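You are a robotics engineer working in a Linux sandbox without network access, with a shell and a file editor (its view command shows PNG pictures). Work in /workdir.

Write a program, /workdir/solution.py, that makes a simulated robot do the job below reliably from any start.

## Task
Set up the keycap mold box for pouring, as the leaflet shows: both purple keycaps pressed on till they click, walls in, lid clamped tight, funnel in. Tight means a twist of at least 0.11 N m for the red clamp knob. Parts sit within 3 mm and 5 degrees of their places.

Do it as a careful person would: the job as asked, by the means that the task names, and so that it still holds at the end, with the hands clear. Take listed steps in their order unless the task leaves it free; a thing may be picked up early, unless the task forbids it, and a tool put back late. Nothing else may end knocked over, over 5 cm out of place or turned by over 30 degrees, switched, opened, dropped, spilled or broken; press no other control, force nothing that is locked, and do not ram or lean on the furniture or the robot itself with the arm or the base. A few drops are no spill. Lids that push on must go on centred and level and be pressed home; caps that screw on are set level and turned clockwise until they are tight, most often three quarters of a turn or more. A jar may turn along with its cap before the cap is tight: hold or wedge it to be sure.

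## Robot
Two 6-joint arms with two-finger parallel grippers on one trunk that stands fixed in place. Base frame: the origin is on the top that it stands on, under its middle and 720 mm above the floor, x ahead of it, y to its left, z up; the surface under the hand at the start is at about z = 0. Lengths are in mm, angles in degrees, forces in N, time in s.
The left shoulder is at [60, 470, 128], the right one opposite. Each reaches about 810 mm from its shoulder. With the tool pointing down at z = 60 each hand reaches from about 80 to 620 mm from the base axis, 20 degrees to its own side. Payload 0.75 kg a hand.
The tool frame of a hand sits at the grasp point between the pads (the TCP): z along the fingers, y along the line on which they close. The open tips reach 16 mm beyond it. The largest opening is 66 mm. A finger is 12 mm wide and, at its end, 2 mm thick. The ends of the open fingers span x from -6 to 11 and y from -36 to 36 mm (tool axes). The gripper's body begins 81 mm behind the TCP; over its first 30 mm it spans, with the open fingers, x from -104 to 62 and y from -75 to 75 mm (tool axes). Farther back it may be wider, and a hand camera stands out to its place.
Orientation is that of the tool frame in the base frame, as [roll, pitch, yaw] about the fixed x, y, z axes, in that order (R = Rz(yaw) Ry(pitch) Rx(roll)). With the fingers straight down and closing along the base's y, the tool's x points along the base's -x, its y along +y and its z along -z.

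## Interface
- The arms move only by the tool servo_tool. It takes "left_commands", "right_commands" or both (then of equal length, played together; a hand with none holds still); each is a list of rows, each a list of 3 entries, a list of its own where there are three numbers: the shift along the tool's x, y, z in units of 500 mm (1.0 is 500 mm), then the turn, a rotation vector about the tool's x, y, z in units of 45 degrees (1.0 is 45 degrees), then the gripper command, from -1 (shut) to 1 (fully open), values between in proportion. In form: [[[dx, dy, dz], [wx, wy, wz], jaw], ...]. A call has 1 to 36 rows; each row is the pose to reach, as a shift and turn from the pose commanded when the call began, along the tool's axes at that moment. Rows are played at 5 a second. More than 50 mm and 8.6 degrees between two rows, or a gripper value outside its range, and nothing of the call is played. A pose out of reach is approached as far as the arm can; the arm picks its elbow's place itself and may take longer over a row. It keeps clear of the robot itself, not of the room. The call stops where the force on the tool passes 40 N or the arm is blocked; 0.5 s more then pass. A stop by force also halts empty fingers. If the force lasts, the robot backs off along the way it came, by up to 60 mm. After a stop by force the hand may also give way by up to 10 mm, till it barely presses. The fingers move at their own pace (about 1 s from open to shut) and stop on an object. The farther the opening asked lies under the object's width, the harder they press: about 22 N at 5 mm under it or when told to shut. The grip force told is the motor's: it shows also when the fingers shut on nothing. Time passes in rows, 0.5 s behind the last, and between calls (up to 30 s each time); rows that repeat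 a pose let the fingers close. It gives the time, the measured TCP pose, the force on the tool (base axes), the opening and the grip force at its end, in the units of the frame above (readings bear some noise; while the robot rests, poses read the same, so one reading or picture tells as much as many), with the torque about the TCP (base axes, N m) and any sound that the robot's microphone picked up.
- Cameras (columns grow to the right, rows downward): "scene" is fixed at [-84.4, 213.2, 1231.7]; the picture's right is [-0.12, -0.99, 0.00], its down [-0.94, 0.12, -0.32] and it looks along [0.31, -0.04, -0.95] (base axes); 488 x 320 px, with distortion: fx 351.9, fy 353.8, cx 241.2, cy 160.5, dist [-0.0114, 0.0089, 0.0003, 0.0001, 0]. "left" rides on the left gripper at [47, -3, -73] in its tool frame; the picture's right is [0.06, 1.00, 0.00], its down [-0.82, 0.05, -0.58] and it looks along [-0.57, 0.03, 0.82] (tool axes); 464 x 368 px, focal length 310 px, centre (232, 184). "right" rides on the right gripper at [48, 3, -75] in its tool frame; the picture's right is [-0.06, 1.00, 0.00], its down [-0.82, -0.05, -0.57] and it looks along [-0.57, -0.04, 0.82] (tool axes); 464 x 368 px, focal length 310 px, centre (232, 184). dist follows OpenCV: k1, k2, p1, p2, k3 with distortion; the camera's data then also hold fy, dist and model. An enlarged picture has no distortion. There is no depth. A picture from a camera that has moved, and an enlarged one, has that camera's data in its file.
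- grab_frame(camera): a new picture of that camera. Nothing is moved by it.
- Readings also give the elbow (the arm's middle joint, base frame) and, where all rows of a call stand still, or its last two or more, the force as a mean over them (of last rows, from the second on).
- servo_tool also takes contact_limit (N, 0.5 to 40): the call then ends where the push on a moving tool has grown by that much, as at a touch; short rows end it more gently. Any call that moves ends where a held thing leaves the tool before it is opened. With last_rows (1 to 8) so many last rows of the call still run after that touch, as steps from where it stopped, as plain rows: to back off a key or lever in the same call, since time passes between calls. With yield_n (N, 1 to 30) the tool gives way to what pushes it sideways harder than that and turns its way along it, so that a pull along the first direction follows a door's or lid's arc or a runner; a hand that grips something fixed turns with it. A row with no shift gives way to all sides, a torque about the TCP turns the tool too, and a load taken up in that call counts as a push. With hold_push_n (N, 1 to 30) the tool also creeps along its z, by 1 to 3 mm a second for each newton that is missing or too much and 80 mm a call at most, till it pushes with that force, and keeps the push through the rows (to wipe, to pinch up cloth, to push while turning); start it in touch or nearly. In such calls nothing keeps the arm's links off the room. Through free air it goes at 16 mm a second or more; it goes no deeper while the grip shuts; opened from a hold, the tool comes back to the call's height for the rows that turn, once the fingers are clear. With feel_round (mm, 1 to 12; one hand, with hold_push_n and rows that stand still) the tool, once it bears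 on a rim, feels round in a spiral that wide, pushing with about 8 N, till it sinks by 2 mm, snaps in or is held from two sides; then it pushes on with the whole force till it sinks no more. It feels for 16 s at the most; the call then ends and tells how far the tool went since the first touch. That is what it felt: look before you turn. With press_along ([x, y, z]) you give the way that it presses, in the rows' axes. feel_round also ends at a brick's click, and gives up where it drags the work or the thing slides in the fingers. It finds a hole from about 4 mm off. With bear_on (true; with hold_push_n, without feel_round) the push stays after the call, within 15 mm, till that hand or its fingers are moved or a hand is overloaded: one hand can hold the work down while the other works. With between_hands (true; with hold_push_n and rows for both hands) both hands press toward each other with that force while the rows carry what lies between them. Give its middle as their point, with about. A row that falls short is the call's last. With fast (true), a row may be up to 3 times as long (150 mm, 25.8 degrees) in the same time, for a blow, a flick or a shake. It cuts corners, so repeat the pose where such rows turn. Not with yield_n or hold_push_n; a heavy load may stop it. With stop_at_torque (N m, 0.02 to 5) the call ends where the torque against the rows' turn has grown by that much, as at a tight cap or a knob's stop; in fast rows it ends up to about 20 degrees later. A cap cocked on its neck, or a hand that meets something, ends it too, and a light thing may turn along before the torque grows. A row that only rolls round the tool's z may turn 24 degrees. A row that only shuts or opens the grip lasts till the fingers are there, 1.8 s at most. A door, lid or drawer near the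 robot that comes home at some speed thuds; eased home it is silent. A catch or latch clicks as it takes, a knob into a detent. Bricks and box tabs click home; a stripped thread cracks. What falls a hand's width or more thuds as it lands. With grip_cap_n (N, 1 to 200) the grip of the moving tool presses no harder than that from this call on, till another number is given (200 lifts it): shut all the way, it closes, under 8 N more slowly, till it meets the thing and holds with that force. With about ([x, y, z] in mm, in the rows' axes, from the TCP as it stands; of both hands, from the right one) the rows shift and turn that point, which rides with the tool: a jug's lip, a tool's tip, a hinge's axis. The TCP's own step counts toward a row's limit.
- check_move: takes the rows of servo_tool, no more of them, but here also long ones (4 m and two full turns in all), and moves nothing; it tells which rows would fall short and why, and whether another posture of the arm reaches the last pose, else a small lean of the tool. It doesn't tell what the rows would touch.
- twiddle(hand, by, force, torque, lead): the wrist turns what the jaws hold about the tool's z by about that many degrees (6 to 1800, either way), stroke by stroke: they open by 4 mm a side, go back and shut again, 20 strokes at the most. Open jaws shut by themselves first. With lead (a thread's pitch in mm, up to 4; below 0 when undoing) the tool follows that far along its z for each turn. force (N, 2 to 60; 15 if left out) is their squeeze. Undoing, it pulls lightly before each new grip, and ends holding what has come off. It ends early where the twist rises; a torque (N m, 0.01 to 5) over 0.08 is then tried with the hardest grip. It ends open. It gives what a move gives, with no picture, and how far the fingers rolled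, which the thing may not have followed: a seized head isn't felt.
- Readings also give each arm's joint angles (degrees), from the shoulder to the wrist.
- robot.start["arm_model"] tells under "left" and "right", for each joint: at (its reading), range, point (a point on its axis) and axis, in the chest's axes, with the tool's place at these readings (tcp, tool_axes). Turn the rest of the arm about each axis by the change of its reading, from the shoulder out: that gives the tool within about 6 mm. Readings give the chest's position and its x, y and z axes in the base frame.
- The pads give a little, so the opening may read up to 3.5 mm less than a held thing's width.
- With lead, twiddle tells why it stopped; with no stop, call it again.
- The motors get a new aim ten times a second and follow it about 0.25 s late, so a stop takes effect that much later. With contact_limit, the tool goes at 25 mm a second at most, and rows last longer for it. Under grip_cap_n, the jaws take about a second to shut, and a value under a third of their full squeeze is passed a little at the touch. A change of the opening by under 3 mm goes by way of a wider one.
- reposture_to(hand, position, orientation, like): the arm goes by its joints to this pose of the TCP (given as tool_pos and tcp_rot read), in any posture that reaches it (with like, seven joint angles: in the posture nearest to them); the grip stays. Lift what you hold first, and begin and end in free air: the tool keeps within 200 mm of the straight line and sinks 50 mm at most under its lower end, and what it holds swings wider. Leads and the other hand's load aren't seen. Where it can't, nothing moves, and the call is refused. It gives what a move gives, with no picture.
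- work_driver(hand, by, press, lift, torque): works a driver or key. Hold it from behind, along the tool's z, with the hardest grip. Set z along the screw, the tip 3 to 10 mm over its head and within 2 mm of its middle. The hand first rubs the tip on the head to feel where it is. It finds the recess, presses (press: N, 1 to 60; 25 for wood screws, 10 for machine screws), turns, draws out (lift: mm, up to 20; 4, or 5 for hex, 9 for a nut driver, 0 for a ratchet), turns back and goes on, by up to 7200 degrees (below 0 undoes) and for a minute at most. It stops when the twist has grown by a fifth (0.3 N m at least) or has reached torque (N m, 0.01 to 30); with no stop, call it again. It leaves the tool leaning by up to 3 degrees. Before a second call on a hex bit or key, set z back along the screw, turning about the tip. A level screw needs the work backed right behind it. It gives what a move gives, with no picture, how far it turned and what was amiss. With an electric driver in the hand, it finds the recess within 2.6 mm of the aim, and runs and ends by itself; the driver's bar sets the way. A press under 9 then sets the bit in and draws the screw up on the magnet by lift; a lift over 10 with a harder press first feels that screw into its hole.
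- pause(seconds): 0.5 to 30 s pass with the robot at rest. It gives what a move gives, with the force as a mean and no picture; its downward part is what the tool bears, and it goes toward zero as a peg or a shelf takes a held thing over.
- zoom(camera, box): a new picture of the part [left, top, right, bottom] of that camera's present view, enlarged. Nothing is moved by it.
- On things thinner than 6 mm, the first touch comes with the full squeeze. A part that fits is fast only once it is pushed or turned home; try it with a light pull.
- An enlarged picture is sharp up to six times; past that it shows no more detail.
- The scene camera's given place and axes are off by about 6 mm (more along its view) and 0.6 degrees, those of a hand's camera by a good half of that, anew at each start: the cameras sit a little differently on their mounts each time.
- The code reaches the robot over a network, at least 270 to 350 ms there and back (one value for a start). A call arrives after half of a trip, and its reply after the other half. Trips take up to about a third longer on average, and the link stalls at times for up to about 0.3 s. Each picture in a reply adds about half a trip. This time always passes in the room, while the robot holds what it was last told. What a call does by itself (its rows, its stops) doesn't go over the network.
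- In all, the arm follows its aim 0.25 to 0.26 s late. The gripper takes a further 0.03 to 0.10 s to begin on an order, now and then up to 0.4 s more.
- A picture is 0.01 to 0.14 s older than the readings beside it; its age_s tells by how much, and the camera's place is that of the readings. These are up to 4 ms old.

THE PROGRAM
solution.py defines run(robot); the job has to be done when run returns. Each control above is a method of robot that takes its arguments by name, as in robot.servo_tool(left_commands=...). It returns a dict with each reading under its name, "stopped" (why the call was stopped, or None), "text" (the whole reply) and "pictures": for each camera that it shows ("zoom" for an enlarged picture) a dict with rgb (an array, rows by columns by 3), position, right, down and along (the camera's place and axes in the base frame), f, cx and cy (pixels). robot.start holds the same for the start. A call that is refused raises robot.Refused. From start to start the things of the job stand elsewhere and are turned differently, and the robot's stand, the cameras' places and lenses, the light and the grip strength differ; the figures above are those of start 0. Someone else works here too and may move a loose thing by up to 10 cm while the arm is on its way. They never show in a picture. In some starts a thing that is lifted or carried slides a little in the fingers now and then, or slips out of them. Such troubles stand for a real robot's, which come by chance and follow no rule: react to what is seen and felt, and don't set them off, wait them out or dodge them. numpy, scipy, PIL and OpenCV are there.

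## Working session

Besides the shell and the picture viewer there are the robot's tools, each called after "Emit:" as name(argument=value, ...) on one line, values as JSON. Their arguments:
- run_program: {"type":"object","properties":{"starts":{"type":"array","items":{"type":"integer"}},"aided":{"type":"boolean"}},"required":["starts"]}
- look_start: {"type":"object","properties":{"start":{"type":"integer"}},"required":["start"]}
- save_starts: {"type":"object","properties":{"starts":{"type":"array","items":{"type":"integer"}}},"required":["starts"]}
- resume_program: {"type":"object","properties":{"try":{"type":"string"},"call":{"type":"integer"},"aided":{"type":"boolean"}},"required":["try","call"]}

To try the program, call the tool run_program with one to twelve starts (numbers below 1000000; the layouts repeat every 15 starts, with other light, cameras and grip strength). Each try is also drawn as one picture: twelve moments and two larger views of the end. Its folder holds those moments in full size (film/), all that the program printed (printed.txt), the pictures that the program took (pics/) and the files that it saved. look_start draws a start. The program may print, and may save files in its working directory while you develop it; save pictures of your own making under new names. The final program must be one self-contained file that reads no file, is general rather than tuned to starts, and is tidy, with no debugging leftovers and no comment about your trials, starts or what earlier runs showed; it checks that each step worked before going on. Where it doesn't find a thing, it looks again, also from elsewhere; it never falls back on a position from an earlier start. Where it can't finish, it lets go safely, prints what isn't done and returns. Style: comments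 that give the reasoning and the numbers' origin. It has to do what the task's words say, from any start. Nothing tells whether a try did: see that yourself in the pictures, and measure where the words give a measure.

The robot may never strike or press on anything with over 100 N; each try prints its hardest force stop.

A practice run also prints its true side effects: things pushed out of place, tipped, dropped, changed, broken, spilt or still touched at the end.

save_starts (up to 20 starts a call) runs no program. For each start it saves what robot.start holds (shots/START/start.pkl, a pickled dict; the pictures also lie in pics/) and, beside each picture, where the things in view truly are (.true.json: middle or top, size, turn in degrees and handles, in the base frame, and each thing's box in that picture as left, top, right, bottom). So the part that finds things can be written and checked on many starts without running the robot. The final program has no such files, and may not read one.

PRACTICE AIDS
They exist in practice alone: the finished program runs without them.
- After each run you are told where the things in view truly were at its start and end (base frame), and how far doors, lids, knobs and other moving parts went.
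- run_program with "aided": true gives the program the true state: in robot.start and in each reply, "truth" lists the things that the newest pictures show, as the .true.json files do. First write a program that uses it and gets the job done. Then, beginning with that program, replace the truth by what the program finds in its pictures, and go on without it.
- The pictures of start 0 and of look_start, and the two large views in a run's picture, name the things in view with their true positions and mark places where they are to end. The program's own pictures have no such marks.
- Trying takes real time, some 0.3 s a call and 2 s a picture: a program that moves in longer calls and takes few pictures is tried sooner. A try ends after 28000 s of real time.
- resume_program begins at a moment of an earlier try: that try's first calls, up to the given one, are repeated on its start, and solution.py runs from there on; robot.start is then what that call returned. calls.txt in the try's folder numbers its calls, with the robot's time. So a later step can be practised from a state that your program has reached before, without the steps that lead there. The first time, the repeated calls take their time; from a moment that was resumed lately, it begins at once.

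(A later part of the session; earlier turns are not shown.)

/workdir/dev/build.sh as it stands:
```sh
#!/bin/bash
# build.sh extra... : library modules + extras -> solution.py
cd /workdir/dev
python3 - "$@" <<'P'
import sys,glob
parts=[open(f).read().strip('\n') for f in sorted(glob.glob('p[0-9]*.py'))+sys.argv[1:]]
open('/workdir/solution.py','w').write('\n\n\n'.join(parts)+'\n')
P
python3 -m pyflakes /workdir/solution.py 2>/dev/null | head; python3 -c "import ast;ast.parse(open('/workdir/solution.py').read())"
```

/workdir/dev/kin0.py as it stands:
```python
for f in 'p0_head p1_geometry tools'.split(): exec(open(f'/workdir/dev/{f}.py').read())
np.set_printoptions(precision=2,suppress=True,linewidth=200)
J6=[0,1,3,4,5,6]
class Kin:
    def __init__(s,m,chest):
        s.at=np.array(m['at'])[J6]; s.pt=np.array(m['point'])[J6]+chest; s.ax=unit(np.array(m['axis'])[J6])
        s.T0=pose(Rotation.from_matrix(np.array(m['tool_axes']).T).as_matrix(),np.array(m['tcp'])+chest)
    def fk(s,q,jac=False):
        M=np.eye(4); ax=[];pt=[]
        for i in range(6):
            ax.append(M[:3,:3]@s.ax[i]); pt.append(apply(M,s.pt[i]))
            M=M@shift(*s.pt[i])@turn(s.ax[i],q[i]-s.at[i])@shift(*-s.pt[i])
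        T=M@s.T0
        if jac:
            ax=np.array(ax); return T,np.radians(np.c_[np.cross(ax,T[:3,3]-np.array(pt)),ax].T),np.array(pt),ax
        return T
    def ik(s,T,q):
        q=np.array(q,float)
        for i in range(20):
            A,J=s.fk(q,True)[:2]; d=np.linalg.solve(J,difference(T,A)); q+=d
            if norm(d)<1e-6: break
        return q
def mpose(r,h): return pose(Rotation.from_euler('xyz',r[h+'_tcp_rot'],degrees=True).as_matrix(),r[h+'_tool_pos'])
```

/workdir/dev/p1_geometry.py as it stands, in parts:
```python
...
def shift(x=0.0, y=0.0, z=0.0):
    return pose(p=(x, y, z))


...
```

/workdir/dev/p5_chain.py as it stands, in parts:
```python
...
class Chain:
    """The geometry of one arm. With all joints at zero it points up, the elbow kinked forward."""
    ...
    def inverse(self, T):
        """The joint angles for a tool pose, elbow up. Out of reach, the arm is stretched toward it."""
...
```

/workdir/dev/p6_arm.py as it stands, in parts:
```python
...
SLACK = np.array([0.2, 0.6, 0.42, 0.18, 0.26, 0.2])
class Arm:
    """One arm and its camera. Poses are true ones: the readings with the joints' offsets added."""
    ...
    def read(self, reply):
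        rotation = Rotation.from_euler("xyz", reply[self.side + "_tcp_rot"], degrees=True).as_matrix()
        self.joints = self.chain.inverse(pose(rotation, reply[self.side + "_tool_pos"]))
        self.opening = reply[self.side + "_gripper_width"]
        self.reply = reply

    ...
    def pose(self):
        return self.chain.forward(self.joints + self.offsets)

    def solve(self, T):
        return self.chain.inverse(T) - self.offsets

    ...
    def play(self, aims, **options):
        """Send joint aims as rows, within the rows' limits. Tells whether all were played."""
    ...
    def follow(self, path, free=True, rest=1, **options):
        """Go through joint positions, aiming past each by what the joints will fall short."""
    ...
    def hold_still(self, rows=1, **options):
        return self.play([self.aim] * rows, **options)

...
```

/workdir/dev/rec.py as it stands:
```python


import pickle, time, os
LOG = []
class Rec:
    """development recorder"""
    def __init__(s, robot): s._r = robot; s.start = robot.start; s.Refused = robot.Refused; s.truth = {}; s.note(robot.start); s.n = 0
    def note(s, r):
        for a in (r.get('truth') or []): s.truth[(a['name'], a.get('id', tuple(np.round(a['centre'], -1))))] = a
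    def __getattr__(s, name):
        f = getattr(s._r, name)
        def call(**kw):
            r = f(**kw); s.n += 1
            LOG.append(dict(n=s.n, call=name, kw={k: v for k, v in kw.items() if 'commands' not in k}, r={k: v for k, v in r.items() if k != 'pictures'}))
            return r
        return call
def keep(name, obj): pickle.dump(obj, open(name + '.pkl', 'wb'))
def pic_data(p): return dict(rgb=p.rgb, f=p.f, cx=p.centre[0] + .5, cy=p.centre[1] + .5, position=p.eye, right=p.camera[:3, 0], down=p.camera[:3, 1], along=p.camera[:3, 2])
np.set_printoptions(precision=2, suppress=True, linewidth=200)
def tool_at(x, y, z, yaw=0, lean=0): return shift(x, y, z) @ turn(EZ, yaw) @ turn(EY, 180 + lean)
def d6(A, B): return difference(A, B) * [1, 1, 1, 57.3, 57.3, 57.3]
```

Emit:
run_program(starts=[0,1,2,3,4,5,6,7], aided=true)

```text
start 0: the program ran to its end; ended at 11 s after 11 calls; force stops 0; side effects: none; picture: runs/011_start0/film.png
truly, at the start (base frame, mm): mold box base middle [189.0, 39.0, 40.0], turned 103.0 degrees; long mold wall middle [328.0, 364.0, 24.0], turned -90.0 degrees; short mold wall middle [328.0, 272.0, 24.0], turned -90.0 degrees; long mold wall middle [273.0, 364.0, 24.0], turned -90.0 degrees; short mold wall middle [273.0, 272.0, 24.0], turned -90.0 degrees; white mold lid middle [309.0, -69.0, 18.0], turned -90.0 degrees; yellow pouring funnel middle [233.0, -150.0, 28.0], turned -22.0 degrees; purple master keycap middle [399.0, 240.0, 8.0], turned -17.0 degrees; red clamp knob middle [357.0, 109.0, 14.0], turned -110.0 degrees; purple master keycap middle [348.0, 203.0, 15.0], turned -97.0 degrees; red clamp knob middle [150.0, 225.0, 11.0], turned 136.0 degrees; folded purple t-shirt middle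 [321.0, -331.0, 31.0], turned -89.0 degrees; folded purple t-shirt middle [314.0, -326.0, 10.0], turned -91.0 degrees; teal t-shirt middle [556.0, -339.0, 28.0]; mold box kit board middle [268.0, 134.0, 11.0], turned -90.0 degrees; leaflet middle [534.0, 548.0, 133.0], turned -85.0 degrees
truly, at the end (base frame, mm): mold box base middle [189.0, 39.0, 40.0], turned 103.0 degrees; long mold wall middle [328.0, 364.0, 24.0], turned -90.0 degrees; short mold wall middle [328.0, 272.0, 24.0], turned -90.0 degrees; long mold wall middle [273.0, 364.0, 24.0], turned -90.0 degrees; short mold wall middle [273.0, 272.0, 24.0], turned -90.0 degrees; white mold lid middle [309.0, -69.0, 18.0], turned -90.0 degrees; yellow pouring funnel middle [233.0, -150.0, 28.0], turned -22.0 degrees; purple master keycap middle [399.0, 240.0, 8.0], turned -17.0 degrees; red clamp knob middle [357.0, 109.0, 14.0], turned -110.0 degrees; purple master keycap middle [348.0, 203.0, 15.0], turned -97.0 degrees; red clamp knob middle [150.0, 225.0, 11.0], turned 136.0 degrees; orange t-shirt middle [308.0, 619.0, 28.0]; leaflet middle [534.0, 548.0, 133.0], turned -85.0 degrees; folded purple t-shirt middle [321.0, -331.0, 31.0], turned -89.0 degrees; folded purple t-shirt middle [314.0, -326.0, 10.0], turned -91.0 degrees

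start 1: the program ran to its end; ended at 113 s after 68 calls; force stops 0; side effects: none; picture: runs/011_start1/film.png
truly, at the start (base frame, mm): mold box base middle [243.0, 150.0, 40.0], turned 82.0 degrees; long mold wall middle [332.0, 374.0, 24.0], turned -90.0 degrees; short mold wall middle [332.0, 282.0, 24.0], turned -90.0 degrees; long mold wall middle [277.0, 374.0, 24.0], turned -90.0 degrees; short mold wall middle [277.0, 282.0, 24.0], turned -90.0 degrees; white mold lid middle [312.0, -58.0, 18.0], turned -90.0 degrees; yellow pouring funnel middle [359.0, 99.0, 28.0], turned -73.0 degrees; purple master keycap middle [360.0, 344.0, 15.0], turned 130.0 degrees; red clamp knob middle [176.0, 26.0, 14.0], turned -153.0 degrees; purple master keycap middle [433.0, 190.0, 8.0], turned -163.0 degrees; red clamp knob middle [340.0, 217.0, 14.0], turned -128.0 degrees; folded purple t-shirt middle [321.0, -331.0, 31.0], turned -89.0 degrees; folded purple t-shirt middle [314.0, -326.0, 10.0], turned -91.0 degrees; teal t-shirt middle [556.0, -339.0, 28.0]; leaflet middle [523.0, 465.0, 133.0], turned -89.0 degrees; orange t-shirt middle [308.0, 619.0, 28.0]
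truly, at the end (base frame, mm): mold box base middle [243.0, 150.0, 40.0], turned 82.0 degrees; long mold wall middle [332.0, 374.0, 24.0], turned -90.0 degrees; short mold wall middle [332.0, 282.0, 24.0], turned -90.0 degrees; long mold wall middle [277.0, 374.0, 24.0], turned -90.0 degrees; white mold lid middle [312.0, -59.0, 18.0], turned -90.0 degrees; yellow pouring funnel middle [359.0, 99.0, 28.0], turned -73.0 degrees; purple master keycap middle [360.0, 344.0, 15.0], turned 130.0 degrees; red clamp knob middle [176.0, 26.0, 14.0], turned -153.0 degrees; purple master keycap middle [433.0, 190.0, 8.0], turned -163.0 degrees; red clamp knob middle [340.0, 217.0, 14.0], turned -128.0 degrees; mold box kit board middle [272.0, 144.0, 11.0], turned -90.0 degrees; folded purple t-shirt middle [314.0, -326.0, 10.0], turned -91.0 degrees; folded purple t-shirt middle [321.0, -331.0, 31.0], turned -89.0 degrees
', 'pictures']
up40 [ -4.7    6.2  -13.1    1.31   0.86   0.09] lag [-0.47 -2.09 -5.02 -0.02  6.22 -0.45] F [0.8, -1.1, -5.6] None 112.3
{'stopped': None, 'text': 'left hand would fall short: row 3 (row 3: the arm is stretched; short by 604.0 mm and 0.0 degrees; no clear posture reaches the last pose from here)', 'left hand would fall short': 'row 3 (row 3: the arm is stretched; short by 604.0 mm and 0.0 degrees; no clear posture reaches the last pose from here)', 'truth': [{'name': 'mold box base', 'centre': [243.0, 150.0, 40.0], 'size': [164.0, 90.0, 66.0], 'yaw': 82.0, 'tilt': 0, 'foot_top_z': [7.0, 73.0]}, {'name': 'long mold wall', 'centre': [332.0, 374.0, 24.0], 'size': [81.0, 5.0, 34.0], 'yaw': -90.0, 'tilt': 0, 'foot_top_z': [7.0, 41.0]}, {'name': 'short mold wall', 'centre': [332.0, 282.0, 24.0], 'size': [41.0, 5.0, 34.0], 'yaw': -90.0, 'tilt': 0, 'foot_top_z':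 [7.0, 41.0]}, {'name': 'long mold wall', 'centre': [277.0, 374.0, 24.0], 'size': [81.0, 5.0, 34.0], 'yaw': -90.0, 'tilt': 0, 'foot_top_z': [7.0, 41.0]}, {'name': 'short mold wall', 'centre': [277.0, 282.0, 24.0], 'size': [41.0, 5.0, 34.0], 'yaw': -90.0, 'tilt': 0, 'foot_top_z': [7.0, 41.0]}, {'name': 'white mold lid', 'centre': [312.0, -59.0, 18.0], 'size': [158.0, 56.0, 6.0], 'yaw': -90.0, 'tilt': 0, 'foot_top_z': [15.0, 21.0]}, {'name': 'yellow pouring funnel', 'centre': [359.0, 99.0, 28.0], 'size': [42.0, 42.0, 42.0], 'yaw': -73.0, 'tilt': 0, 'foot_top_z': [7.0, 49.0]}, {'name': 'purple master keycap', 'centre': [360.0, 344.0, 15.0], 'size': [18.0, 18.0, 15.0], 'yaw': 130.0, 'tilt': 0, 'foot_top_z': [7.0, 22.0]}, {'name': 'red clamp knob', 'centre': [176.0, 26.0, 14.0], 'size': [26.0, 25.0, 14.0], 'yaw': -153.0, 'tilt': 0, 'foot_top_z': [7.0, 21.0]}, {'name': 'purple master keycap', 'centre': [433.0, 190.0, 8.0], 'size': [18.0, 18.0, 15.0], 'yaw': -163.0, 'tilt': 0, 'foot_top_z': [0.0, 15.0]}, {'name': 'red clamp knob', 'centre': [340.0, 217.0, 14.0], 'size': [26.0, 25.0, 14.0], 'yaw': -128.0, 'tilt': 0, 'foot_top_z': [7.0, 21.0]}, {'name': 'mold box kit board', 'centre': [272.0, 144.0, 11.0], 'size': [600.0, 220.0, 21.0], 'yaw': -90.0, 'tilt': 0, 'foot_top_z': [0.0, 21.0]}, {'name': 'folded purple t-shirt', 'centre': [314.0, -326.0, 10.0], 'size': [215.0, 244.0, 21.0], 'yaw': -91.0, 'tilt': 0, 'foot_top_z': [0.0, 21.0]}, {'name': 'folded purple t-shirt', 'centre': [321.0, -331.0, 31.0], 'size': [215.0, 244.0, 21.0], 'yaw': -89.0, 'tilt': 0, 'foot_top_z': [21.0, 41.0]}], 'pictures': {}}

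start 2: the program ran to its end; ended at 12 s after 11 calls; force stops 0; side effects: none; picture: runs/011_start2/film.png
truly, at the start (base frame, mm): mold box base middle [275.0, 140.0, 40.0], turned -90.0 degrees; long mold wall middle [335.0, 370.0, 24.0], turned -90.0 degrees; short mold wall middle [335.0, 278.0, 24.0], turned -90.0 degrees; long mold wall middle [280.0, 370.0, 24.0], turned -90.0 degrees; short mold wall middle [280.0, 278.0, 24.0], turned -90.0 degrees; white mold lid middle [315.0, -63.0, 18.0], turned -90.0 degrees; yellow pouring funnel middle [116.0, 79.0, 14.0], turned -75.0 degrees; red clamp knob middle [233.0, 256.0, 14.0], turned -43.0 degrees; purple master keycap middle [467.0, 204.0, 8.0], turned -54.0 degrees; red clamp knob middle [400.0, 177.0, 7.0], turned -163.0 degrees; folded purple t-shirt middle [321.0, -331.0, 31.0], turned -89.0 degrees; folded purple t-shirt middle [314.0, -326.0, 10.0], turned -91.0 degrees; teal t-shirt middle [556.0, -339.0, 28.0]; leaflet middle [525.0, 540.0, 133.0], turned -90.0 degrees; orange t-shirt middle [308.0, 619.0, 28.0]; mold box kit board middle [275.0, 140.0, 11.0], turned -90.0 degrees
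truly, at the end (base frame, mm): mold box base middle [275.0, 140.0, 40.0], turned -90.0 degrees; long mold wall middle [335.0, 370.0, 24.0], turned -90.0 degrees; short mold wall middle [335.0, 278.0, 24.0], turned -90.0 degrees; long mold wall middle [280.0, 370.0, 24.0], turned -90.0 degrees; short mold wall middle [280.0, 278.0, 24.0], turned -90.0 degrees; white mold lid middle [315.0, -63.0, 18.0], turned -90.0 degrees; yellow pouring funnel middle [116.0, 79.0, 14.0], turned -75.0 degrees; red clamp knob middle [233.0, 256.0, 14.0], turned -43.0 degrees; purple master keycap middle [467.0, 204.0, 8.0], turned -54.0 degrees; red clamp knob middle [400.0, 177.0, 7.0], turned -163.0 degrees; orange t-shirt middle [308.0, 619.0, 28.0]; leaflet middle [525.0, 540.0, 133.0], turned -90.0 degrees; folded purple t-shirt middle [321.0, -331.0, 31.0], turned -89.0 degrees; folded purple t-shirt middle [314.0, -326.0, 10.0], turned -91.0 degrees

start 3: the program ran to its end; ended at 15 s after 11 calls; force stops 0; side effects: none; picture: runs/011_start3/film.png
truly, at the start (base frame, mm): mold box base middle [201.0, -51.0, 38.0], turned 0.0 degrees; long mold wall middle [360.0, 233.0, 24.0], turned -90.0 degrees; short mold wall middle [360.0, 141.0, 24.0], turned -90.0 degrees; long mold wall middle [305.0, 233.0, 24.0], turned -90.0 degrees; short mold wall middle [305.0, 141.0, 24.0], turned -90.0 degrees; white mold lid middle [338.0, -200.0, 18.0], turned -90.0 degrees; yellow pouring funnel middle [148.0, -154.0, 14.0], turned -151.0 degrees; purple master keycap middle [267.0, 339.0, 8.0], turned -65.0 degrees; red clamp knob middle [397.0, -256.0, 14.0], turned 112.0 degrees; purple master keycap middle [159.0, 247.0, 8.0], turned -22.0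 degrees; red clamp knob middle [96.0, 25.0, 7.0], turned -104.0 degrees; mold box kit board middle [299.0, 3.0, 11.0], turned -90.0 degrees; folded purple t-shirt middle [320.0, -431.0, 31.0], turned -89.0 degrees; folded purple t-shirt middle [314.0, -426.0, 10.0], turned -91.0 degrees; teal t-shirt middle [556.0, -439.0, 28.0]; leaflet middle [528.0, 409.0, 133.0], turned -91.0 degrees
truly, at the end (base frame, mm): mold box base middle [201.0, -51.0, 38.0], turned 0.0 degrees; long mold wall middle [360.0, 233.0, 24.0], turned -90.0 degrees; short mold wall middle [360.0, 141.0, 24.0], turned -90.0 degrees; long mold wall middle [305.0, 233.0, 24.0], turned -90.0 degrees; short mold wall middle [305.0, 141.0, 24.0], turned -90.0 degrees; white mold lid middle [338.0, -200.0, 18.0], turned -90.0 degrees; yellow pouring funnel middle [148.0, -154.0, 14.0], turned -151.0 degrees; purple master keycap middle [267.0, 339.0, 8.0], turned -65.0 degrees; red clamp knob middle [397.0, -256.0, 14.0], turned 112.0 degrees; purple master keycap middle [159.0, 247.0, 8.0], turned -22.0 degrees; red clamp knob middle [96.0, 25.0, 7.0], turned -104.0 degrees; orange t-shirt middle [308.0, 518.0, 28.0]; folded purple t-shirt middle [320.0, -431.0, 31.0], turned -89.0 degrees; folded purple t-shirt middle [314.0, -426.0, 10.0], turned -91.0 degrees; leaflet middle [528.0, 409.0, 133.0], turned -91.0 degrees

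start 4: the program ran to its end; ended at 11 s after 11 calls; force stops 0; side effects: none; picture: runs/011_start4/film.png
truly, at the start (base frame, mm): mold box base middle [307.0, 119.0, 40.0], turned 6.0 degrees; long mold wall middle [335.0, 370.0, 24.0], turned -90.0 degrees; short mold wall middle [335.0, 278.0, 24.0], turned -90.0 degrees; long mold wall middle [280.0, 370.0, 24.0], turned -90.0 degrees; short mold wall middle [280.0, 278.0, 24.0], turned -90.0 degrees; white mold lid middle [315.0, -63.0, 18.0], turned -90.0 degrees; yellow pouring funnel middle [151.0, 148.0, 21.0], turned -165.0 degrees; purple master keycap middle [91.0, 279.0, 8.0], turned -53.0 degrees; red clamp knob middle [167.0, -133.0, 14.0], turned 115.0 degrees; purple master keycap middle [363.0, 225.0, 15.0], turned 83.0 degrees; red clamp knob middle [460.0, 179.0, 7.0], turned -177.0 degrees; folded purple t-shirt middle [321.0, -331.0, 31.0], turned -89.0 degrees; folded purple t-shirt middle [314.0, -326.0, 10.0], turned -91.0 degrees; teal t-shirt middle [556.0, -339.0, 28.0]; mold box kit board middle [275.0, 140.0, 11.0], turned -90.0 degrees; leaflet middle [549.0, 447.0, 133.0], turned -88.0 degrees
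truly, at the end (base frame, mm): mold box base middle [307.0, 119.0, 40.0], turned 6.0 degrees; long mold wall middle [335.0, 370.0, 24.0], turned -90.0 degrees; short mold wall middle [335.0, 278.0, 24.0], turned -90.0 degrees; long mold wall middle [280.0, 370.0, 24.0], turned -90.0 degrees; short mold wall middle [280.0, 278.0, 24.0], turned -90.0 degrees; white mold lid middle [315.0, -63.0, 18.0], turned -90.0 degrees; yellow pouring funnel middle [151.0, 148.0, 21.0], turned -165.0 degrees; purple master keycap middle [91.0, 279.0, 8.0], turned -53.0 degrees; red clamp knob middle [167.0, -133.0, 14.0], turned 115.0 degrees; purple master keycap middle [363.0, 225.0, 15.0], turned 83.0 degrees; red clamp knob middle [460.0, 179.0, 7.0], turned -177.0 degrees; orange t-shirt middle [308.0, 619.0, 28.0]; folded purple t-shirt middle [321.0, -331.0, 31.0], turned -89.0 degrees; folded purple t-shirt middle [314.0, -326.0, 10.0], turned -91.0 degrees; leaflet middle [549.0, 447.0, 133.0], turned -88.0 degrees

start 5: the program ran to its end; ended at 11 s after 11 calls; force stops 0; side effects: none; picture: runs/011_start5/film.png
truly, at the start (base frame, mm): mold box base middle [142.0, 171.0, 37.0], turned -98.0 degrees; long mold wall middle [335.0, 370.0, 24.0], turned -90.0 degrees; short mold wall middle [335.0, 278.0, 24.0], turned -90.0 degrees; long mold wall middle [280.0, 370.0, 24.0], turned -90.0 degrees; short mold wall middle [280.0, 278.0, 24.0], turned -90.0 degrees; white mold lid middle [315.0, -62.0, 18.0], turned -90.0 degrees; yellow pouring funnel middle [263.0, 152.0, 28.0], turned -152.0 degrees; purple master keycap middle [178.0, 450.0, 11.0], turned 83.0 degrees; red clamp knob middle [248.0, 262.0, 14.0], turned -68.0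 degrees; purple master keycap middle [183.0, 504.0, 8.0], turned 135.0 degrees; red clamp knob middle [396.0, 162.0, 9.0], turned 47.0 degrees; folded purple t-shirt middle [321.0, -331.0, 31.0], turned -89.0 degrees; folded purple t-shirt middle [314.0, -326.0, 10.0], turned -91.0 degrees; teal t-shirt middle [556.0, -339.0, 28.0]; mold box kit board middle [275.0, 140.0, 11.0], turned -90.0 degrees; leaflet middle [540.0, 496.0, 133.0], turned -87.0 degrees
truly, at the end (base frame, mm): mold box base middle [142.0, 171.0, 37.0], turned -98.0 degrees; long mold wall middle [335.0, 370.0, 24.0], turned -90.0 degrees; short mold wall middle [335.0, 278.0, 24.0], turned -90.0 degrees; long mold wall middle [280.0, 370.0, 24.0], turned -90.0 degrees; short mold wall middle [280.0, 278.0, 24.0], turned -90.0 degrees; white mold lid middle [315.0, -62.0, 18.0], turned -90.0 degrees; yellow pouring funnel middle [263.0, 152.0, 28.0], turned -152.0 degrees; purple master keycap middle [178.0, 450.0, 11.0], turned 83.0 degrees; red clamp knob middle [248.0, 262.0, 14.0], turned -68.0 degrees; purple master keycap middle [183.0, 504.0, 8.0], turned 135.0 degrees; red clamp knob middle [396.0, 162.0, 9.0], turned 47.0 degrees; orange t-shirt middle [308.0, 619.0, 28.0]; folded purple t-shirt middle [321.0, -331.0, 31.0], turned -89.0 degrees; leaflet middle [540.0, 496.0, 133.0], turned -87.0 degrees; folded purple t-shirt middle [314.0, -326.0, 10.0], turned -91.0 degrees

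start 6: the program ran to its end; ended at 12 s after 11 calls; force stops 0; side effects: none; picture: runs/011_start6/film.png
truly, at the start (base frame, mm): mold box base middle [107.0, 215.0, 38.0], turned 80.0 degrees; long mold wall middle [288.0, 437.0, 24.0], turned -90.0 degrees; short mold wall middle [289.0, 345.0, 24.0], turned -90.0 degrees; long mold wall middle [233.0, 437.0, 24.0], turned -90.0 degrees; short mold wall middle [234.0, 345.0, 24.0], turned -90.0 degrees; white mold lid middle [269.0, 4.0, 18.0], turned -90.0 degrees; yellow pouring funnel middle [139.0, -122.0, 21.0], turned 113.0 degrees; purple master keycap middle [403.0, 145.0, 8.0], turned 174.0 degrees; red clamp knob middle [309.0, 168.0, 14.0], turned 52.0 degrees; purple master keycap middle [320.0, 467.0, 15.0], turned 103.0 degrees; red clamp knob middle [79.0, 40.0, 7.0], turned 134.0 degrees; teal t-shirt middle [506.0, -289.0, 28.0]; folded purple t-shirt middle [271.0, -281.0, 31.0], turned -89.0 degrees; leaflet middle [475.0, 590.0, 133.0], turned -90.0 degrees; folded purple t-shirt middle [264.0, -276.0, 10.0], turned -91.0 degrees; orange t-shirt middle [258.0, 669.0, 28.0]
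truly, at the end (base frame, mm): mold box base middle [107.0, 215.0, 38.0], turned 80.0 degrees; long mold wall middle [288.0, 437.0, 24.0], turned -90.0 degrees; short mold wall middle [289.0, 345.0, 24.0], turned -90.0 degrees; long mold wall middle [233.0, 437.0, 24.0], turned -90.0 degrees; short mold wall middle [234.0, 345.0, 24.0], turned -90.0 degrees; white mold lid middle [269.0, 4.0, 18.0], turned -90.0 degrees; yellow pouring funnel middle [139.0, -122.0, 21.0], turned 113.0 degrees; purple master keycap middle [403.0, 145.0, 8.0], turned 174.0 degrees; red clamp knob middle [309.0, 168.0, 14.0], turned 52.0 degrees; purple master keycap middle [320.0, 467.0, 15.0], turned 103.0 degrees; red clamp knob middle [79.0, 40.0, 7.0], turned 134.0 degrees; orange t-shirt middle [258.0, 669.0, 28.0]; leaflet middle [475.0, 590.0, 133.0], turned -90.0 degrees; folded purple t-shirt middle [271.0, -281.0, 31.0], turned -89.0 degrees; folded purple t-shirt middle [264.0, -276.0, 10.0], turned -91.0 degrees

start 7: the program ran to its end; ended at 14 s after 11 calls; force stops 0; side effects: none; picture: runs/011_start7/film.png
truly, at the start (base frame, mm): mold box base middle [224.0, 78.0, 39.0], turned 14.0 degrees; long mold wall middle [329.0, 345.0, 24.0], turned -87.0 degrees; short mold wall middle [333.0, 253.0, 24.0], turned -87.0 degrees; long mold wall middle [274.0, 343.0, 24.0], turned -87.0 degrees; short mold wall middle [278.0, 251.0, 24.0], turned -87.0 degrees; white mold lid middle [328.0, -88.0, 18.0], turned -87.0 degrees; yellow pouring funnel middle [209.0, -113.0, 21.0], turned -179.0 degrees; purple master keycap middle [275.0, 412.0, 15.0], turned 20.0 degrees; red clamp knob middle [235.0, 216.0, 14.0], turned -177.0 degrees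; purple master keycap middle [301.0, 457.0, 8.0], turned -30.0 degrees; red clamp knob middle [363.0, 54.0, 14.0], turned -26.0 degrees; mold box kit board middle [279.0, 113.0, 11.0], turned -87.0 degrees; leaflet middle [553.0, 437.0, 133.0], turned -84.0 degrees; orange t-shirt middle [308.0, 618.0, 28.0]; folded purple t-shirt middle [320.0, -331.0, 31.0], turned -89.0 degrees; folded purple t-shirt middle [314.0, -326.0, 10.0], turned -91.0 degrees
truly, at the end (base frame, mm): mold box base middle [224.0, 78.0, 39.0], turned 14.0 degrees; long mold wall middle [329.0, 345.0, 24.0], turned -87.0 degrees; short mold wall middle [333.0, 253.0, 24.0], turned -87.0 degrees; long mold wall middle [274.0, 343.0, 24.0], turned -87.0 degrees; short mold wall middle [278.0, 251.0, 24.0], turned -87.0 degrees; white mold lid middle [328.0, -88.0, 18.0], turned -87.0 degrees; yellow pouring funnel middle [209.0, -113.0, 21.0], turned -179.0 degrees; purple master keycap middle [275.0, 412.0, 15.0], turned 20.0 degrees; red clamp knob middle [235.0, 216.0, 14.0], turned -177.0 degrees; purple master keycap middle [301.0, 457.0, 8.0], turned -30.0 degrees; red clamp knob middle [363.0, 54.0, 14.0], turned -26.0 degrees; orange t-shirt middle [308.0, 618.0, 28.0]; folded purple t-shirt middle [320.0, -331.0, 31.0], turned -89.0 degrees; folded purple t-shirt middle [314.0, -326.0, 10.0], turned -91.0 degrees; leaflet middle [553.0, 437.0, 133.0], turned -84.0 degrees
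```

```bash
cd /workdir; cut -c1-420 runs/011_start1/printed.txt | head -48
```

```text
arrive [-1.2  -1.1   2.8  -0.48  0.97  0.  ] lag [ 0.2   0.6  -0.42  0.13 -0.26  0.2 ] F [-5.3, 11.7, 0.2] None 17.6
corr [ 3.2   0.4   1.3  -0.15 -0.26  0.1 ] lag [ 0.2   0.56  0.42 -0.18 -0.26  0.2 ] F [0.1, -2.4, 3.7] None 18.9
corr [-0.8   0.5  -1.5   0.24  0.21  0.1 ] lag [0.2  0.58 0.42 0.18 0.01 0.2 ] F [-1.1, 3.5, 1.4] None 20.1
corr [ 1.8  -0.9   0.1  -0.06 -0.31  0.1 ] lag [-0.02 -0.6  -0.42 -0.18 -0.24 -0.2 ] F [-1.0, -0.3, -3.6] None 21.3
[2, 0, 0] [-0.5   2.2  -2.    0.42  0.33 -0.1 ] lag [-0.2  -0.33  0.42  0.18  0.26 -0.2 ] F [3.4, -8.9, -1.3] None 22.6
[2, 0, 0] [-0.1  -0.4   1.6  -0.09  0.05 -0.1 ] lag [ 0.2   0.2  -0.42 -0.18 -0.26  0.2 ] F [-3.0, 7.4, -1.9] None 23.9
[-1, 1, 0] [ 0.5 -0.9 -1.5  0.   0.  -0.1] lag [ 0.2  -0.6   0.42 -0.18 -0.26  0.2 ] F [6.4, -14.0, 1.0] None 25.1
[-1, 1, 0] [-1.1   2.8  -1.    0.05  0.09  0.4 ] lag [ 0.08 -0.6   0.42 -0.06  0.26  0.2 ] F [2.5, -7.3, -2.5] None 26.4
[0, -2, 0] [ 0.5  -1.3   4.4  -0.56 -0.37 -0.3 ] lag [ 0.2   0.6  -0.42 -0.18  0.26 -0.2 ] F [-4.7, 12.3, -2.3] None 27.6
[0, -2, 0] [-0.5  -0.2  -0.2   0.19  0.12  0.4 ] lag [-0.2   0.6   0.42  0.18  0.26  0.2 ] F [0.0, 0.2, 2.8] None 28.9
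[0, 0, -10] [-0.    0.3  -0.3  -0.14 -0.04 -0.1 ] lag [-0.12  0.6   0.42 -0.17 -0.26 -0.2 ] F [1.7, -2.1, 3.3] None 30.1
[0, 0, -10] [-0.1   0.    0.8   0.19  0.12 -0.1 ] lag [ 0.07  0.6  -0.42 -0.09  0.26  0.2 ] F [-5.0, 12.9, -2.1] None 31.4
[0.7, 0.7, 0] [ 0.6  -0.2  -2.1   0.04 -0.14  0.2 ] lag [-0.2  -0.6   0.42 -0.15 -0.26 -0.18] F [5.1, -13.5, 0.2] None 32.6
[0.7, 0.7, 0] [-0.7   0.1  -1.4   0.2   0.35 -0.2 ] lag [ 0.03 -0.6  -0.42  0.18  0.26 -0.2 ] F [3.2, -7.9, -2.5] None 33.9
[0, 0, -40] [ 0.4  -0.9   4.1  -0.32 -0.16  0.4 ] lag [ 0.04  0.6   0.42 -0.18 -0.26  0.2 ] F [1.7, -1.9, 4.1] None 35.3
[0, 0, -40] [-0.3  -0.3  -0.1  -0.27 -0.07 -0.2 ] lag [-0.06  0.6   0.42  0.08 -0.26 -0.2 ] F [-0.3, -1.7, 4.1] None 36.5
3s [-0.2   0.5  -1.6  -0.09  0.05 -0.2 ] lag [ 0.    0.49  0.31  0.03 -0.26 -0.12] F [0.0, -0.5, 3.6] None 41.4
down 45.0 [-0.8   1.9  -4.2   0.51  0.28  0.1 ] lag [ 0.03  0.32  0.06 -0.09 -0.2  -0.05] F [-1.5, 5.8, 2.0] None 42.8
down 40.0 [-0.1   0.1  -0.3   0.05  0.09  0.1 ] lag [ 0.02  0.55  0.45 -0.07 -0.32 -0.06] F [0.3, -1.8, 4.2] None 44.3
down 35.0 [ 0.3  -0.8   0.   -0.09  0.05  0.1 ] lag [ 0.03  0.47  0.64 -0.08 -0.3  -0.04] F [1.2, -2.1, 3.7] None 45.7
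down 30.0 [ 0.   -0.4   0.8  -0.09  0.05 -0.  ] lag [ 0.01  0.63  0.53 -0.08 -0.34  0.04] F [0.5, -2.6, 3.7] None 47.2
down 25.0 [-0.1  -0.1   1.1  -0.09  0.05 -0.  ] lag [ 0.02  0.72  0.44 -0.08 -0.33  0.05] F [0.6, -2.0, 8.6] None 48.6
down 20.0 [-0.1  -0.1   6.   -0.09  0.05  0.  ] lag [ 0.02  1.1   0.76 -0.08 -1.03  0.05] F [1.2, -1.7, 15.9] None 50.1
down 15.0 [-0.1  -0.2  11.   -0.36 -0.02 -0.  ] lag [ 0.02  1.67  0.76 -0.12 -1.32  0.07] F [-1.9, 3.0, 21.5] None 51.5
down 10.0 [-0.1  -0.3  16.   -0.5  -0.06 -0.1 ] lag [ 0.03  2.15  0.91 -0.13 -1.82  0.18] F [-3.3, 6.5, 28.7] None 52.9
down 5.0 [-0.1  -0.4  21.   -0.68 -0.18 -0.2 ] lag [ 0.    2.7   0.95 -0.08 -2.19  0.24] F [-5.7, 10.5, 37.6] None 54.4
free [ 0.3  -0.5   1.3  -0.22  0.01  0.4 ] lag [ 0.12  0.6  -0.42  0.18  0.21  0.2 ] F [-1.5, 8.5, -2.6] None 60.7
contact [ 0.5  -1.6   0.4  -0.63 -0.1   0.4 ] lag [ 0. -0.  0. -0. -0.  0.] F [1.1, -0.7, -2.7] stopped in row 3 (left hand): the force on the tool changed by as much as was asked; the commanded pose now lies on the row's line, as far along as the tool got 62.2
time: 62.2
left_tool_pos: [242.2, -1.9, 50.4]
left_tcp_rot: [-179.5, 0.4, 150.4]
left_wrist_force: [1.1, -0.7, -2.7]
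left_torque: [-0.28, -0.02, -0.02
same [-0.3  -0.    2.3   0.15  0.26  0.3 ] lag [ 0.   -0.12  0.6  -0.06 -1.33  0.12] F [-4.8, 10.7, -3.1] None 63.7
up [ 0.1   0.1   2.3   0.19  0.12 -0.4 ] lag [ 0.18  0.06  0.42 -0.18 -0.26 -0.2 ] F [1.1, -3.2, 1.6] None 64.9
near [ 0.6   0.1   0.7  -0.1  -0.17  0.4 ] lag [ 0.07 -0.6  -0.42 -0.18 -0.26  0.2 ] F [2.6, -7.6, -2.5] None 74.9
push [  3.    -7.2  -26.9   -2.3   -0.99   0.37] lag [ 0.04 -2.44 -2.77 -0.2   6.27  0.19] F [0.3, -0.7, 8.0] None 78.6
time: 78.6
left_tool_pos: [244.7, -7.5, 26.5]
left_tcp_rot: [-178.5, 2.0, 150.4]
left_wrist_force: [0.3, -0.7, 8.0]
left_mean force: [1.82, -4.37, 2.4
same [  3.    -7.2  -26.9   -2.3   -0.99   0.37] lag [ 0.04 -2.44 -2.77 -0.2   6.27  0.19] F [0.8, -1.1, 7.4] None 80.0
up40 [ 1.2  -1.5  -7.5  -0.29 -0.3   0.4 ] lag [ 0.05 -3.1  -5.56 -0.12  7.6   0.13] F [-0.6, 0.8, -5.9] None 81.5
feel [  0.2   -0.5  -27.2   -1.68  -0.3   -0.31] lag [-0.22 -0.39 -2.93 -0.02  5.63  0.18] F [-2.7, 10.1, 11.8] None 110.9
time: 110.9
left_tool_pos: [241.9, -0.8, 26.2]
left_tcp_rot: [-178.7, 1.1, 149.7]
```

```bash
cd /workdir; cat > dev/a8.py <<'E'
exec(open('/workdir/dev/kin0.py').read()); exec(open('/workdir/dev/p5_chain.py').read())
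L=pickle.load(open(f'runs/010_start2/log.pkl','rb'))
C=Chain(L[0]['arm_model']['left'],np.array([0,0,128.]))
for tag in('p2',):
  for l in L:
    if l['tag']==tag and (l['d']>-3.1 and round(l['d']*10)%4==0 or round(l['d']*10)%5==0):
        q=C.inverse(mpose(l,'left')); qc=C.inverse(pose(l['cR'],l['cp']))
        print(tag,'%5.1f'%l['d'],'cmd',qc[[1,2,4]],'q',q[[1,2,4]],'lag',(qc-q)[[1,2,4]],(np.array(l['left_tool_pos'])-l['cp']))
L=pickle.load(open(f'runs/007_start0/log.pkl','rb'))
k=0
for l in L:
    if l['tag']=='small' and l['hand']=='left':
        q=C.inverse(mpose(l['reading'],'left')); qc=C.inverse(pose(l['cR'],l['cp']))
        print('cmd',qc[[0,1,2,4]],'q',q[[0,1,2,4]],'lag',(qc-q)[[0,1,2,4]],np.array(l['reading']['left_tool_pos'])-l['cp'])
E
python3 dev/a8.py
```

```text
p2  15.0 cmd [18.12 83.42 78.47] q [19.74 84.65 78.17] lag [-1.62 -1.23  0.29] [ -0.7   4.9 -18.7]
p2   0.0 cmd [18.77 85.37 75.87] q [19.71 85.27 76.3 ] lag [-0.94  0.09 -0.43] [ 0.6  1.6 -6.8]
p2  -0.4 cmd [18.79 85.42 75.8 ] q [19.65 85.71 75.93] lag [-0.86 -0.29 -0.13] [ 0.7  2.5 -8.1]
p2  -0.8 cmd [18.81 85.46 75.73] q [19.62 85.79 75.87] lag [-0.81 -0.33 -0.14] [ 0.6  2.7 -7.9]
p2  -1.0 cmd [18.82 85.49 75.69] q [19.64 85.78 75.78] lag [-0.82 -0.29 -0.09] [ 0.8  2.4 -7.8]
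p2  -1.2 cmd [18.83 85.51 75.66] q [19.64 85.79 75.77] lag [-0.81 -0.28 -0.11] [ 0.8  2.4 -7.7]
p2  -1.6 cmd [18.85 85.56 75.59] q [19.69 85.77 75.81] lag [-0.85 -0.21 -0.22] [ 0.6  2.4 -7.6]
p2  -2.0 cmd [18.86 85.61 75.52] q [19.67 85.85 75.76] lag [-0.81 -0.24 -0.24] [ 0.6  2.6 -7.4]
p2  -2.4 cmd [18.88 85.66 75.45] q [19.66 85.89 75.73] lag [-0.77 -0.23 -0.28] [ 0.6  2.7 -7.1]
p2  -2.8 cmd [18.9  85.71 75.39] q [19.65 85.91 75.63] lag [-0.75 -0.2  -0.25] [ 0.7  2.5 -6.8]
p2  -3.0 cmd [18.91 85.74 75.35] q [19.63 86.   75.56] lag [-0.72 -0.27 -0.21] [ 0.7  2.7 -6.9]
p2  -4.0 cmd [18.96 85.86 75.18] q [19.62 86.13 75.32] lag [-0.65 -0.27 -0.14] [ 0.9  2.5 -6.4]
p2  -3.5 cmd [18.94 85.8  75.27] q [19.59 86.15 75.32] lag [-0.65 -0.36 -0.06] [ 0.8  2.6 -6.8]
p2  -3.0 cmd [18.91 85.74 75.35] q [19.58 86.19 75.3 ] lag [-0.66 -0.45  0.06] [ 0.8  2.7 -7.4]
p2  -2.5 cmd [18.89 85.67 75.44] q [19.57 86.21 75.27] lag [-0.68 -0.54  0.16] [ 0.7  2.7 -8. ]
p2  -2.0 cmd [18.86 85.61 75.52] q [19.61 86.16 75.37] lag [-0.74 -0.55  0.15] [ 0.7  2.8 -8.5]
p2  -1.5 cmd [18.84 85.55 75.61] q [19.59 86.21 75.34] lag [-0.75 -0.66  0.27] [ 0.6  2.9 -9.1]
p2  -1.0 cmd [18.82 85.49 75.69] q [19.58 86.23 75.47] lag [-0.76 -0.74  0.22] [ 0.4  3.4 -9.6]
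p2  -0.5 cmd [18.79 85.43 75.78] q [19.54 86.28 75.51] lag [-0.75 -0.85  0.27] [  0.3   3.8 -10.1]
p2  -0.0 cmd [18.77 85.37 75.87] q [19.54 86.27 75.53] lag [-0.77 -0.91  0.33] [  0.3   3.8 -10.5]
p2   0.5 cmd [18.74 85.3  75.95] q [19.55 86.23 75.56] lag [-0.81 -0.93  0.39] [  0.3   3.7 -10.9]
p2   1.0 cmd [18.72 85.24 76.04] q [19.57 86.18 75.8 ] lag [-0.85 -0.94  0.23] [  0.1   4.3 -11.3]
p2   1.5 cmd [18.7  85.18 76.12] q [19.56 86.16 75.84] lag [-0.86 -0.98  0.29] [  0.1   4.3 -11.6]
p2   2.0 cmd [18.67 85.12 76.21] q [19.54 86.15 76.01] lag [-0.87 -1.04  0.2 ] [ -0.1   4.8 -11.9]
p2   2.5 cmd [18.65 85.05 76.3 ] q [19.52 86.13 75.99] lag [-0.87 -1.07  0.3 ] [ -0.1   4.6 -12.1]
p2   3.0 cmd [18.63 84.99 76.38] q [19.52 86.09 76.09] lag [-0.89 -1.11  0.29] [ -0.1   4.8 -12.4]
p2   3.5 cmd [18.61 84.93 76.47] q [19.46 86.05 76.27] lag [-0.85 -1.12  0.19] [ -0.2   5.2 -12.2]
p2   4.0 cmd [18.58 84.86 76.56] q [19.42 86.04 76.32] lag [-0.84 -1.18  0.24] [ -0.2   5.3 -12.4]
p2   4.5 cmd [18.56 84.8  76.64] q [19.47 85.95 76.36] lag [-0.91 -1.15  0.28] [ -0.4   4.9 -12.8]
p2   5.0 cmd [18.54 84.73 76.73] q [19.48 85.87 76.43] lag [-0.94 -1.14  0.3 ] [ -0.3   4.8 -13. ]
p2   5.5 cmd [18.52 84.67 76.81] q [19.46 85.82 76.5 ] lag [-0.95 -1.15  0.32] [  0.    4.9 -13.1]
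p2   6.0 cmd [18.49 84.61 76.9 ] q [19.41 85.86 76.51] lag [-0.92 -1.25  0.39] [ -0.1   5.1 -13.4]
cmd [ 70.85 -14.54 121.34  50.08] q [ 71.07 -14.51 121.62  50.34] lag [-0.22 -0.03 -0.28 -0.25] [-1.77  1.66 -2.33]
cmd [ 70.25 -14.35 121.16  50.08] q [ 70.36 -14.21 121.62  50.37] lag [-0.11 -0.14 -0.46 -0.29] [-1.57  2.66 -4.13]
cmd [ 70.85 -14.54 121.34  50.08] q [ 70.67 -14.17 121.64  50.24] lag [ 0.19 -0.37 -0.3  -0.15] [ 0.13  1.86 -4.33]
cmd [ 71.46 -14.72 121.51  50.09] q [ 71.13 -14.15 121.64  50.33] lag [ 0.32 -0.58 -0.13 -0.24] [ 0.73  1.36 -4.63]
cmd [ 72.07 -14.9  121.68  50.1 ] q [ 71.81 -14.22 121.74  50.27] lag [ 0.26 -0.68 -0.06 -0.17] [ 0.93  0.76 -4.73]
cmd [ 71.46 -14.72 121.51  50.09] q [ 71.74 -14.21 121.77  50.29] lag [-0.28 -0.51 -0.27 -0.2 ] [-1.67  1.16 -5.03]
cmd [ 71.18 -15.45 122.18  50.14] q [ 71.45 -14.22 122.08  50.31] lag [-0.26 -1.22  0.1  -0.16] [-0.87 -0.94 -6.93]
cmd [ 71.46 -14.72 121.51  50.09] q [ 71.45 -14.23 122.07  50.33] lag [ 0.01 -0.49 -0.56 -0.24] [-0.87  3.06 -6.83]
cmd [ 71.73 -14.   120.83  50.05] q [ 71.43 -13.84 121.74  50.21] lag [ 0.3  -0.16 -0.91 -0.16] [-0.27  4.96 -6.93]
cmd [ 71.46 -14.72 121.51  50.09] q [ 71.46 -13.85 121.71  50.21] lag [-0.   -0.87 -0.2  -0.12] [-0.17  0.86 -6.73]
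cmd [ 71.46 -15.26 120.03  52.11] q [ 71.41 -14.21 120.94  52.09] lag [ 0.05 -1.06 -0.91  0.02] [ -0.87   3.36 -12.13]
cmd [ 71.46 -15.51 119.27  53.12] q [ 71.48 -14.44 120.24  53.12] lag [-0.02 -1.07 -0.97 -0.01] [ -1.17   3.46 -12.63]
cmd [ 71.46 -15.   120.77  51.1 ] q [ 71.45 -14.46 120.56  51.56] lag [ 0.01 -0.54  0.21 -0.46] [ 0.03  0.16 -2.53]
cmd [ 71.46 -14.72 121.51  50.09] q [ 71.44 -14.44 121.34  50.45] lag [ 0.02 -0.29  0.17 -0.36] [-0.07  0.16 -1.13]
```

```bash
cd /workdir; cat > dev/exp7.py <<'E'
def run(robot):
    robot = Rec(robot); A = Arm(robot, 'left'); rng = np.random.default_rng(3); D = []
    base = [a for a in robot.start['truth'] if a['name'] == 'mold box base'][0]
    P = [240, 0, 130] if base['yaw'] == 82 else [280, 230, 130]
    T = tool_at(*P, -30); A.follow(np.linspace(A.joints, A.solve(shift(z=30) @ T), 16)[1:])
    A.read(robot.reposture_to(hand='left', position=P, orientation=[180, 0, 150])); A.aim = q0 = A.solve(T)
    def rec(tag): D.append((tag, A.reply['time'], A.aim.copy(), A.joints.copy(), np.array(A.reply['left_joint angles'])))
    rec('start')
    for k in range(22):
        A.play([q0 + rng.uniform(-1, 1, 6) * SLACK * 3.0] * 2); rec('step')
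        A.hold_still(); rec('hold')
        if k % 3 == 0: A.hold_still(10); rec('hold2')
    for name, amp, n, rep in (('d1', 2.0, 10, 1), ('d2', 1.5, 8, 2), ('d3', 3.0, 14, 1)):
        for k in range(10):
            aim = q0 + rng.uniform(-1, 1, 6) * SLACK * 1.5
            w = SLACK * [1, 1, -1, 1, -1, 1]
            A.play([aim + amp * w * (-1) ** i * (1 - i / n) for i in range(n) for _ in range(rep)] + [aim]); rec(name)
            if k % 3 == 0: A.hold_still(10); rec(name + 'h')
    keep('D', D)
E
dev/build.sh rec.py exp7.py
```

```text
(no output)
```

Emit:
run_program(starts=[1,8], aided=true)

```text
start 1: the program ran to its end; ended at 224 s after 96 calls; force stops 0; side effects: none; picture: runs/012_start1/film.png
truly, at the start (base frame, mm): mold box base middle [243.0, 150.0, 40.0], turned 82.0 degrees; long mold wall middle [332.0, 374.0, 24.0], turned -90.0 degrees; short mold wall middle [332.0, 282.0, 24.0], turned -90.0 degrees; long mold wall middle [277.0, 374.0, 24.0], turned -90.0 degrees; short mold wall middle [277.0, 282.0, 24.0], turned -90.0 degrees; white mold lid middle [312.0, -58.0, 18.0], turned -90.0 degrees; yellow pouring funnel middle [359.0, 99.0, 28.0], turned -73.0 degrees; purple master keycap middle [360.0, 344.0, 15.0], turned 130.0 degrees; red clamp knob middle [176.0, 26.0, 14.0], turned -153.0 degrees; purple master keycap middle [433.0, 190.0, 8.0], turned -163.0 degrees; red clamp knob middle [340.0, 217.0, 14.0], turned -128.0 degrees; folded purple t-shirt middle [321.0, -331.0, 31.0], turned -89.0 degrees; folded purple t-shirt middle [314.0, -326.0, 10.0], turned -91.0 degrees; teal t-shirt middle [556.0, -339.0, 28.0]; leaflet middle [523.0, 465.0, 133.0], turned -89.0 degrees; orange t-shirt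 middle [308.0, 619.0, 28.0]
truly, at the end (base frame, mm): mold box base middle [243.0, 150.0, 40.0], turned 82.0 degrees; long mold wall middle [332.0, 374.0, 24.0], turned -90.0 degrees; short mold wall middle [332.0, 282.0, 24.0], turned -90.0 degrees; long mold wall middle [277.0, 374.0, 24.0], turned -90.0 degrees; white mold lid middle [312.0, -58.0, 18.0], turned -90.0 degrees; yellow pouring funnel middle [359.0, 99.0, 28.0], turned -73.0 degrees; purple master keycap middle [360.0, 344.0, 15.0], turned 130.0 degrees; red clamp knob middle [176.0, 26.0, 14.0], turned -153.0 degrees; purple master keycap middle [433.0, 190.0, 8.0], turned -163.0 degrees; red clamp knob middle [340.0, 217.0, 14.0], turned -128.0 degrees; mold box kit board middle [272.0, 144.0, 11.0], turned -90.0 degrees; folded purple t-shirt middle [321.0, -331.0, 31.0], turned -89.0 degrees; folded purple t-shirt middle [314.0, -326.0, 10.0], turned -91.0 degrees; teal t-shirt middle [556.0, -339.0, 28.0]

start 8: the program ran to its end; ended at 230 s after 96 calls; force stops 0; side effects: none; picture: runs/012_start8/film.png
truly, at the start (base frame, mm): mold box base middle [160.0, 141.0, 38.0], turned 170.0 degrees; long mold wall middle [335.0, 370.0, 24.0], turned -90.0 degrees; short mold wall middle [335.0, 278.0, 24.0], turned -90.0 degrees; long mold wall middle [280.0, 370.0, 24.0], turned -90.0 degrees; short mold wall middle [280.0, 278.0, 24.0], turned -90.0 degrees; white mold lid middle [315.0, -62.0, 18.0], turned -90.0 degrees; yellow pouring funnel middle [378.0, 145.0, 28.0], turned 22.0 degrees; purple master keycap middle [232.0, 264.0, 15.0], turned -76.0 degrees; red clamp knob middle [169.0, -24.0, 14.0], turned 85.0 degrees; red clamp knob middle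 [206.0, -183.0, 7.0], turned -28.0 degrees; folded purple t-shirt middle [321.0, -331.0, 31.0], turned -89.0 degrees; folded purple t-shirt middle [314.0, -326.0, 10.0], turned -91.0 degrees; teal t-shirt middle [556.0, -339.0, 28.0]; leaflet middle [528.0, 534.0, 133.0], turned -91.0 degrees; mold box kit board middle [275.0, 140.0, 11.0], turned -90.0 degrees; orange t-shirt middle [308.0, 619.0, 28.0]
truly, at the end (base frame, mm): mold box base middle [160.0, 141.0, 38.0], turned 170.0 degrees; long mold wall middle [335.0, 370.0, 24.0], turned -90.0 degrees; short mold wall middle [335.0, 278.0, 24.0], turned -90.0 degrees; long mold wall middle [280.0, 370.0, 24.0], turned -90.0 degrees; short mold wall middle [280.0, 278.0, 24.0], turned -90.0 degrees; white mold lid middle [315.0, -62.0, 18.0], turned -90.0 degrees; yellow pouring funnel middle [378.0, 145.0, 28.0], turned 22.0 degrees; purple master keycap middle [232.0, 264.0, 15.0], turned -76.0 degrees; red clamp knob middle [169.0, -24.0, 14.0], turned 85.0 degrees; red clamp knob middle [206.0, -183.0, 7.0], turned -28.0 degrees; mold box kit board middle [275.0, 140.0, 11.0], turned -90.0 degrees; folded purple t-shirt middle [321.0, -331.0, 31.0], turned -89.0 degrees; folded purple t-shirt middle [314.0, -326.0, 10.0], turned -91.0 degrees; teal t-shirt middle [556.0, -339.0, 28.0]; leaflet middle [528.0, 534.0, 133.0], turned -91.0 degrees; orange t-shirt middle [308.0, 619.0, 28.0]
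```

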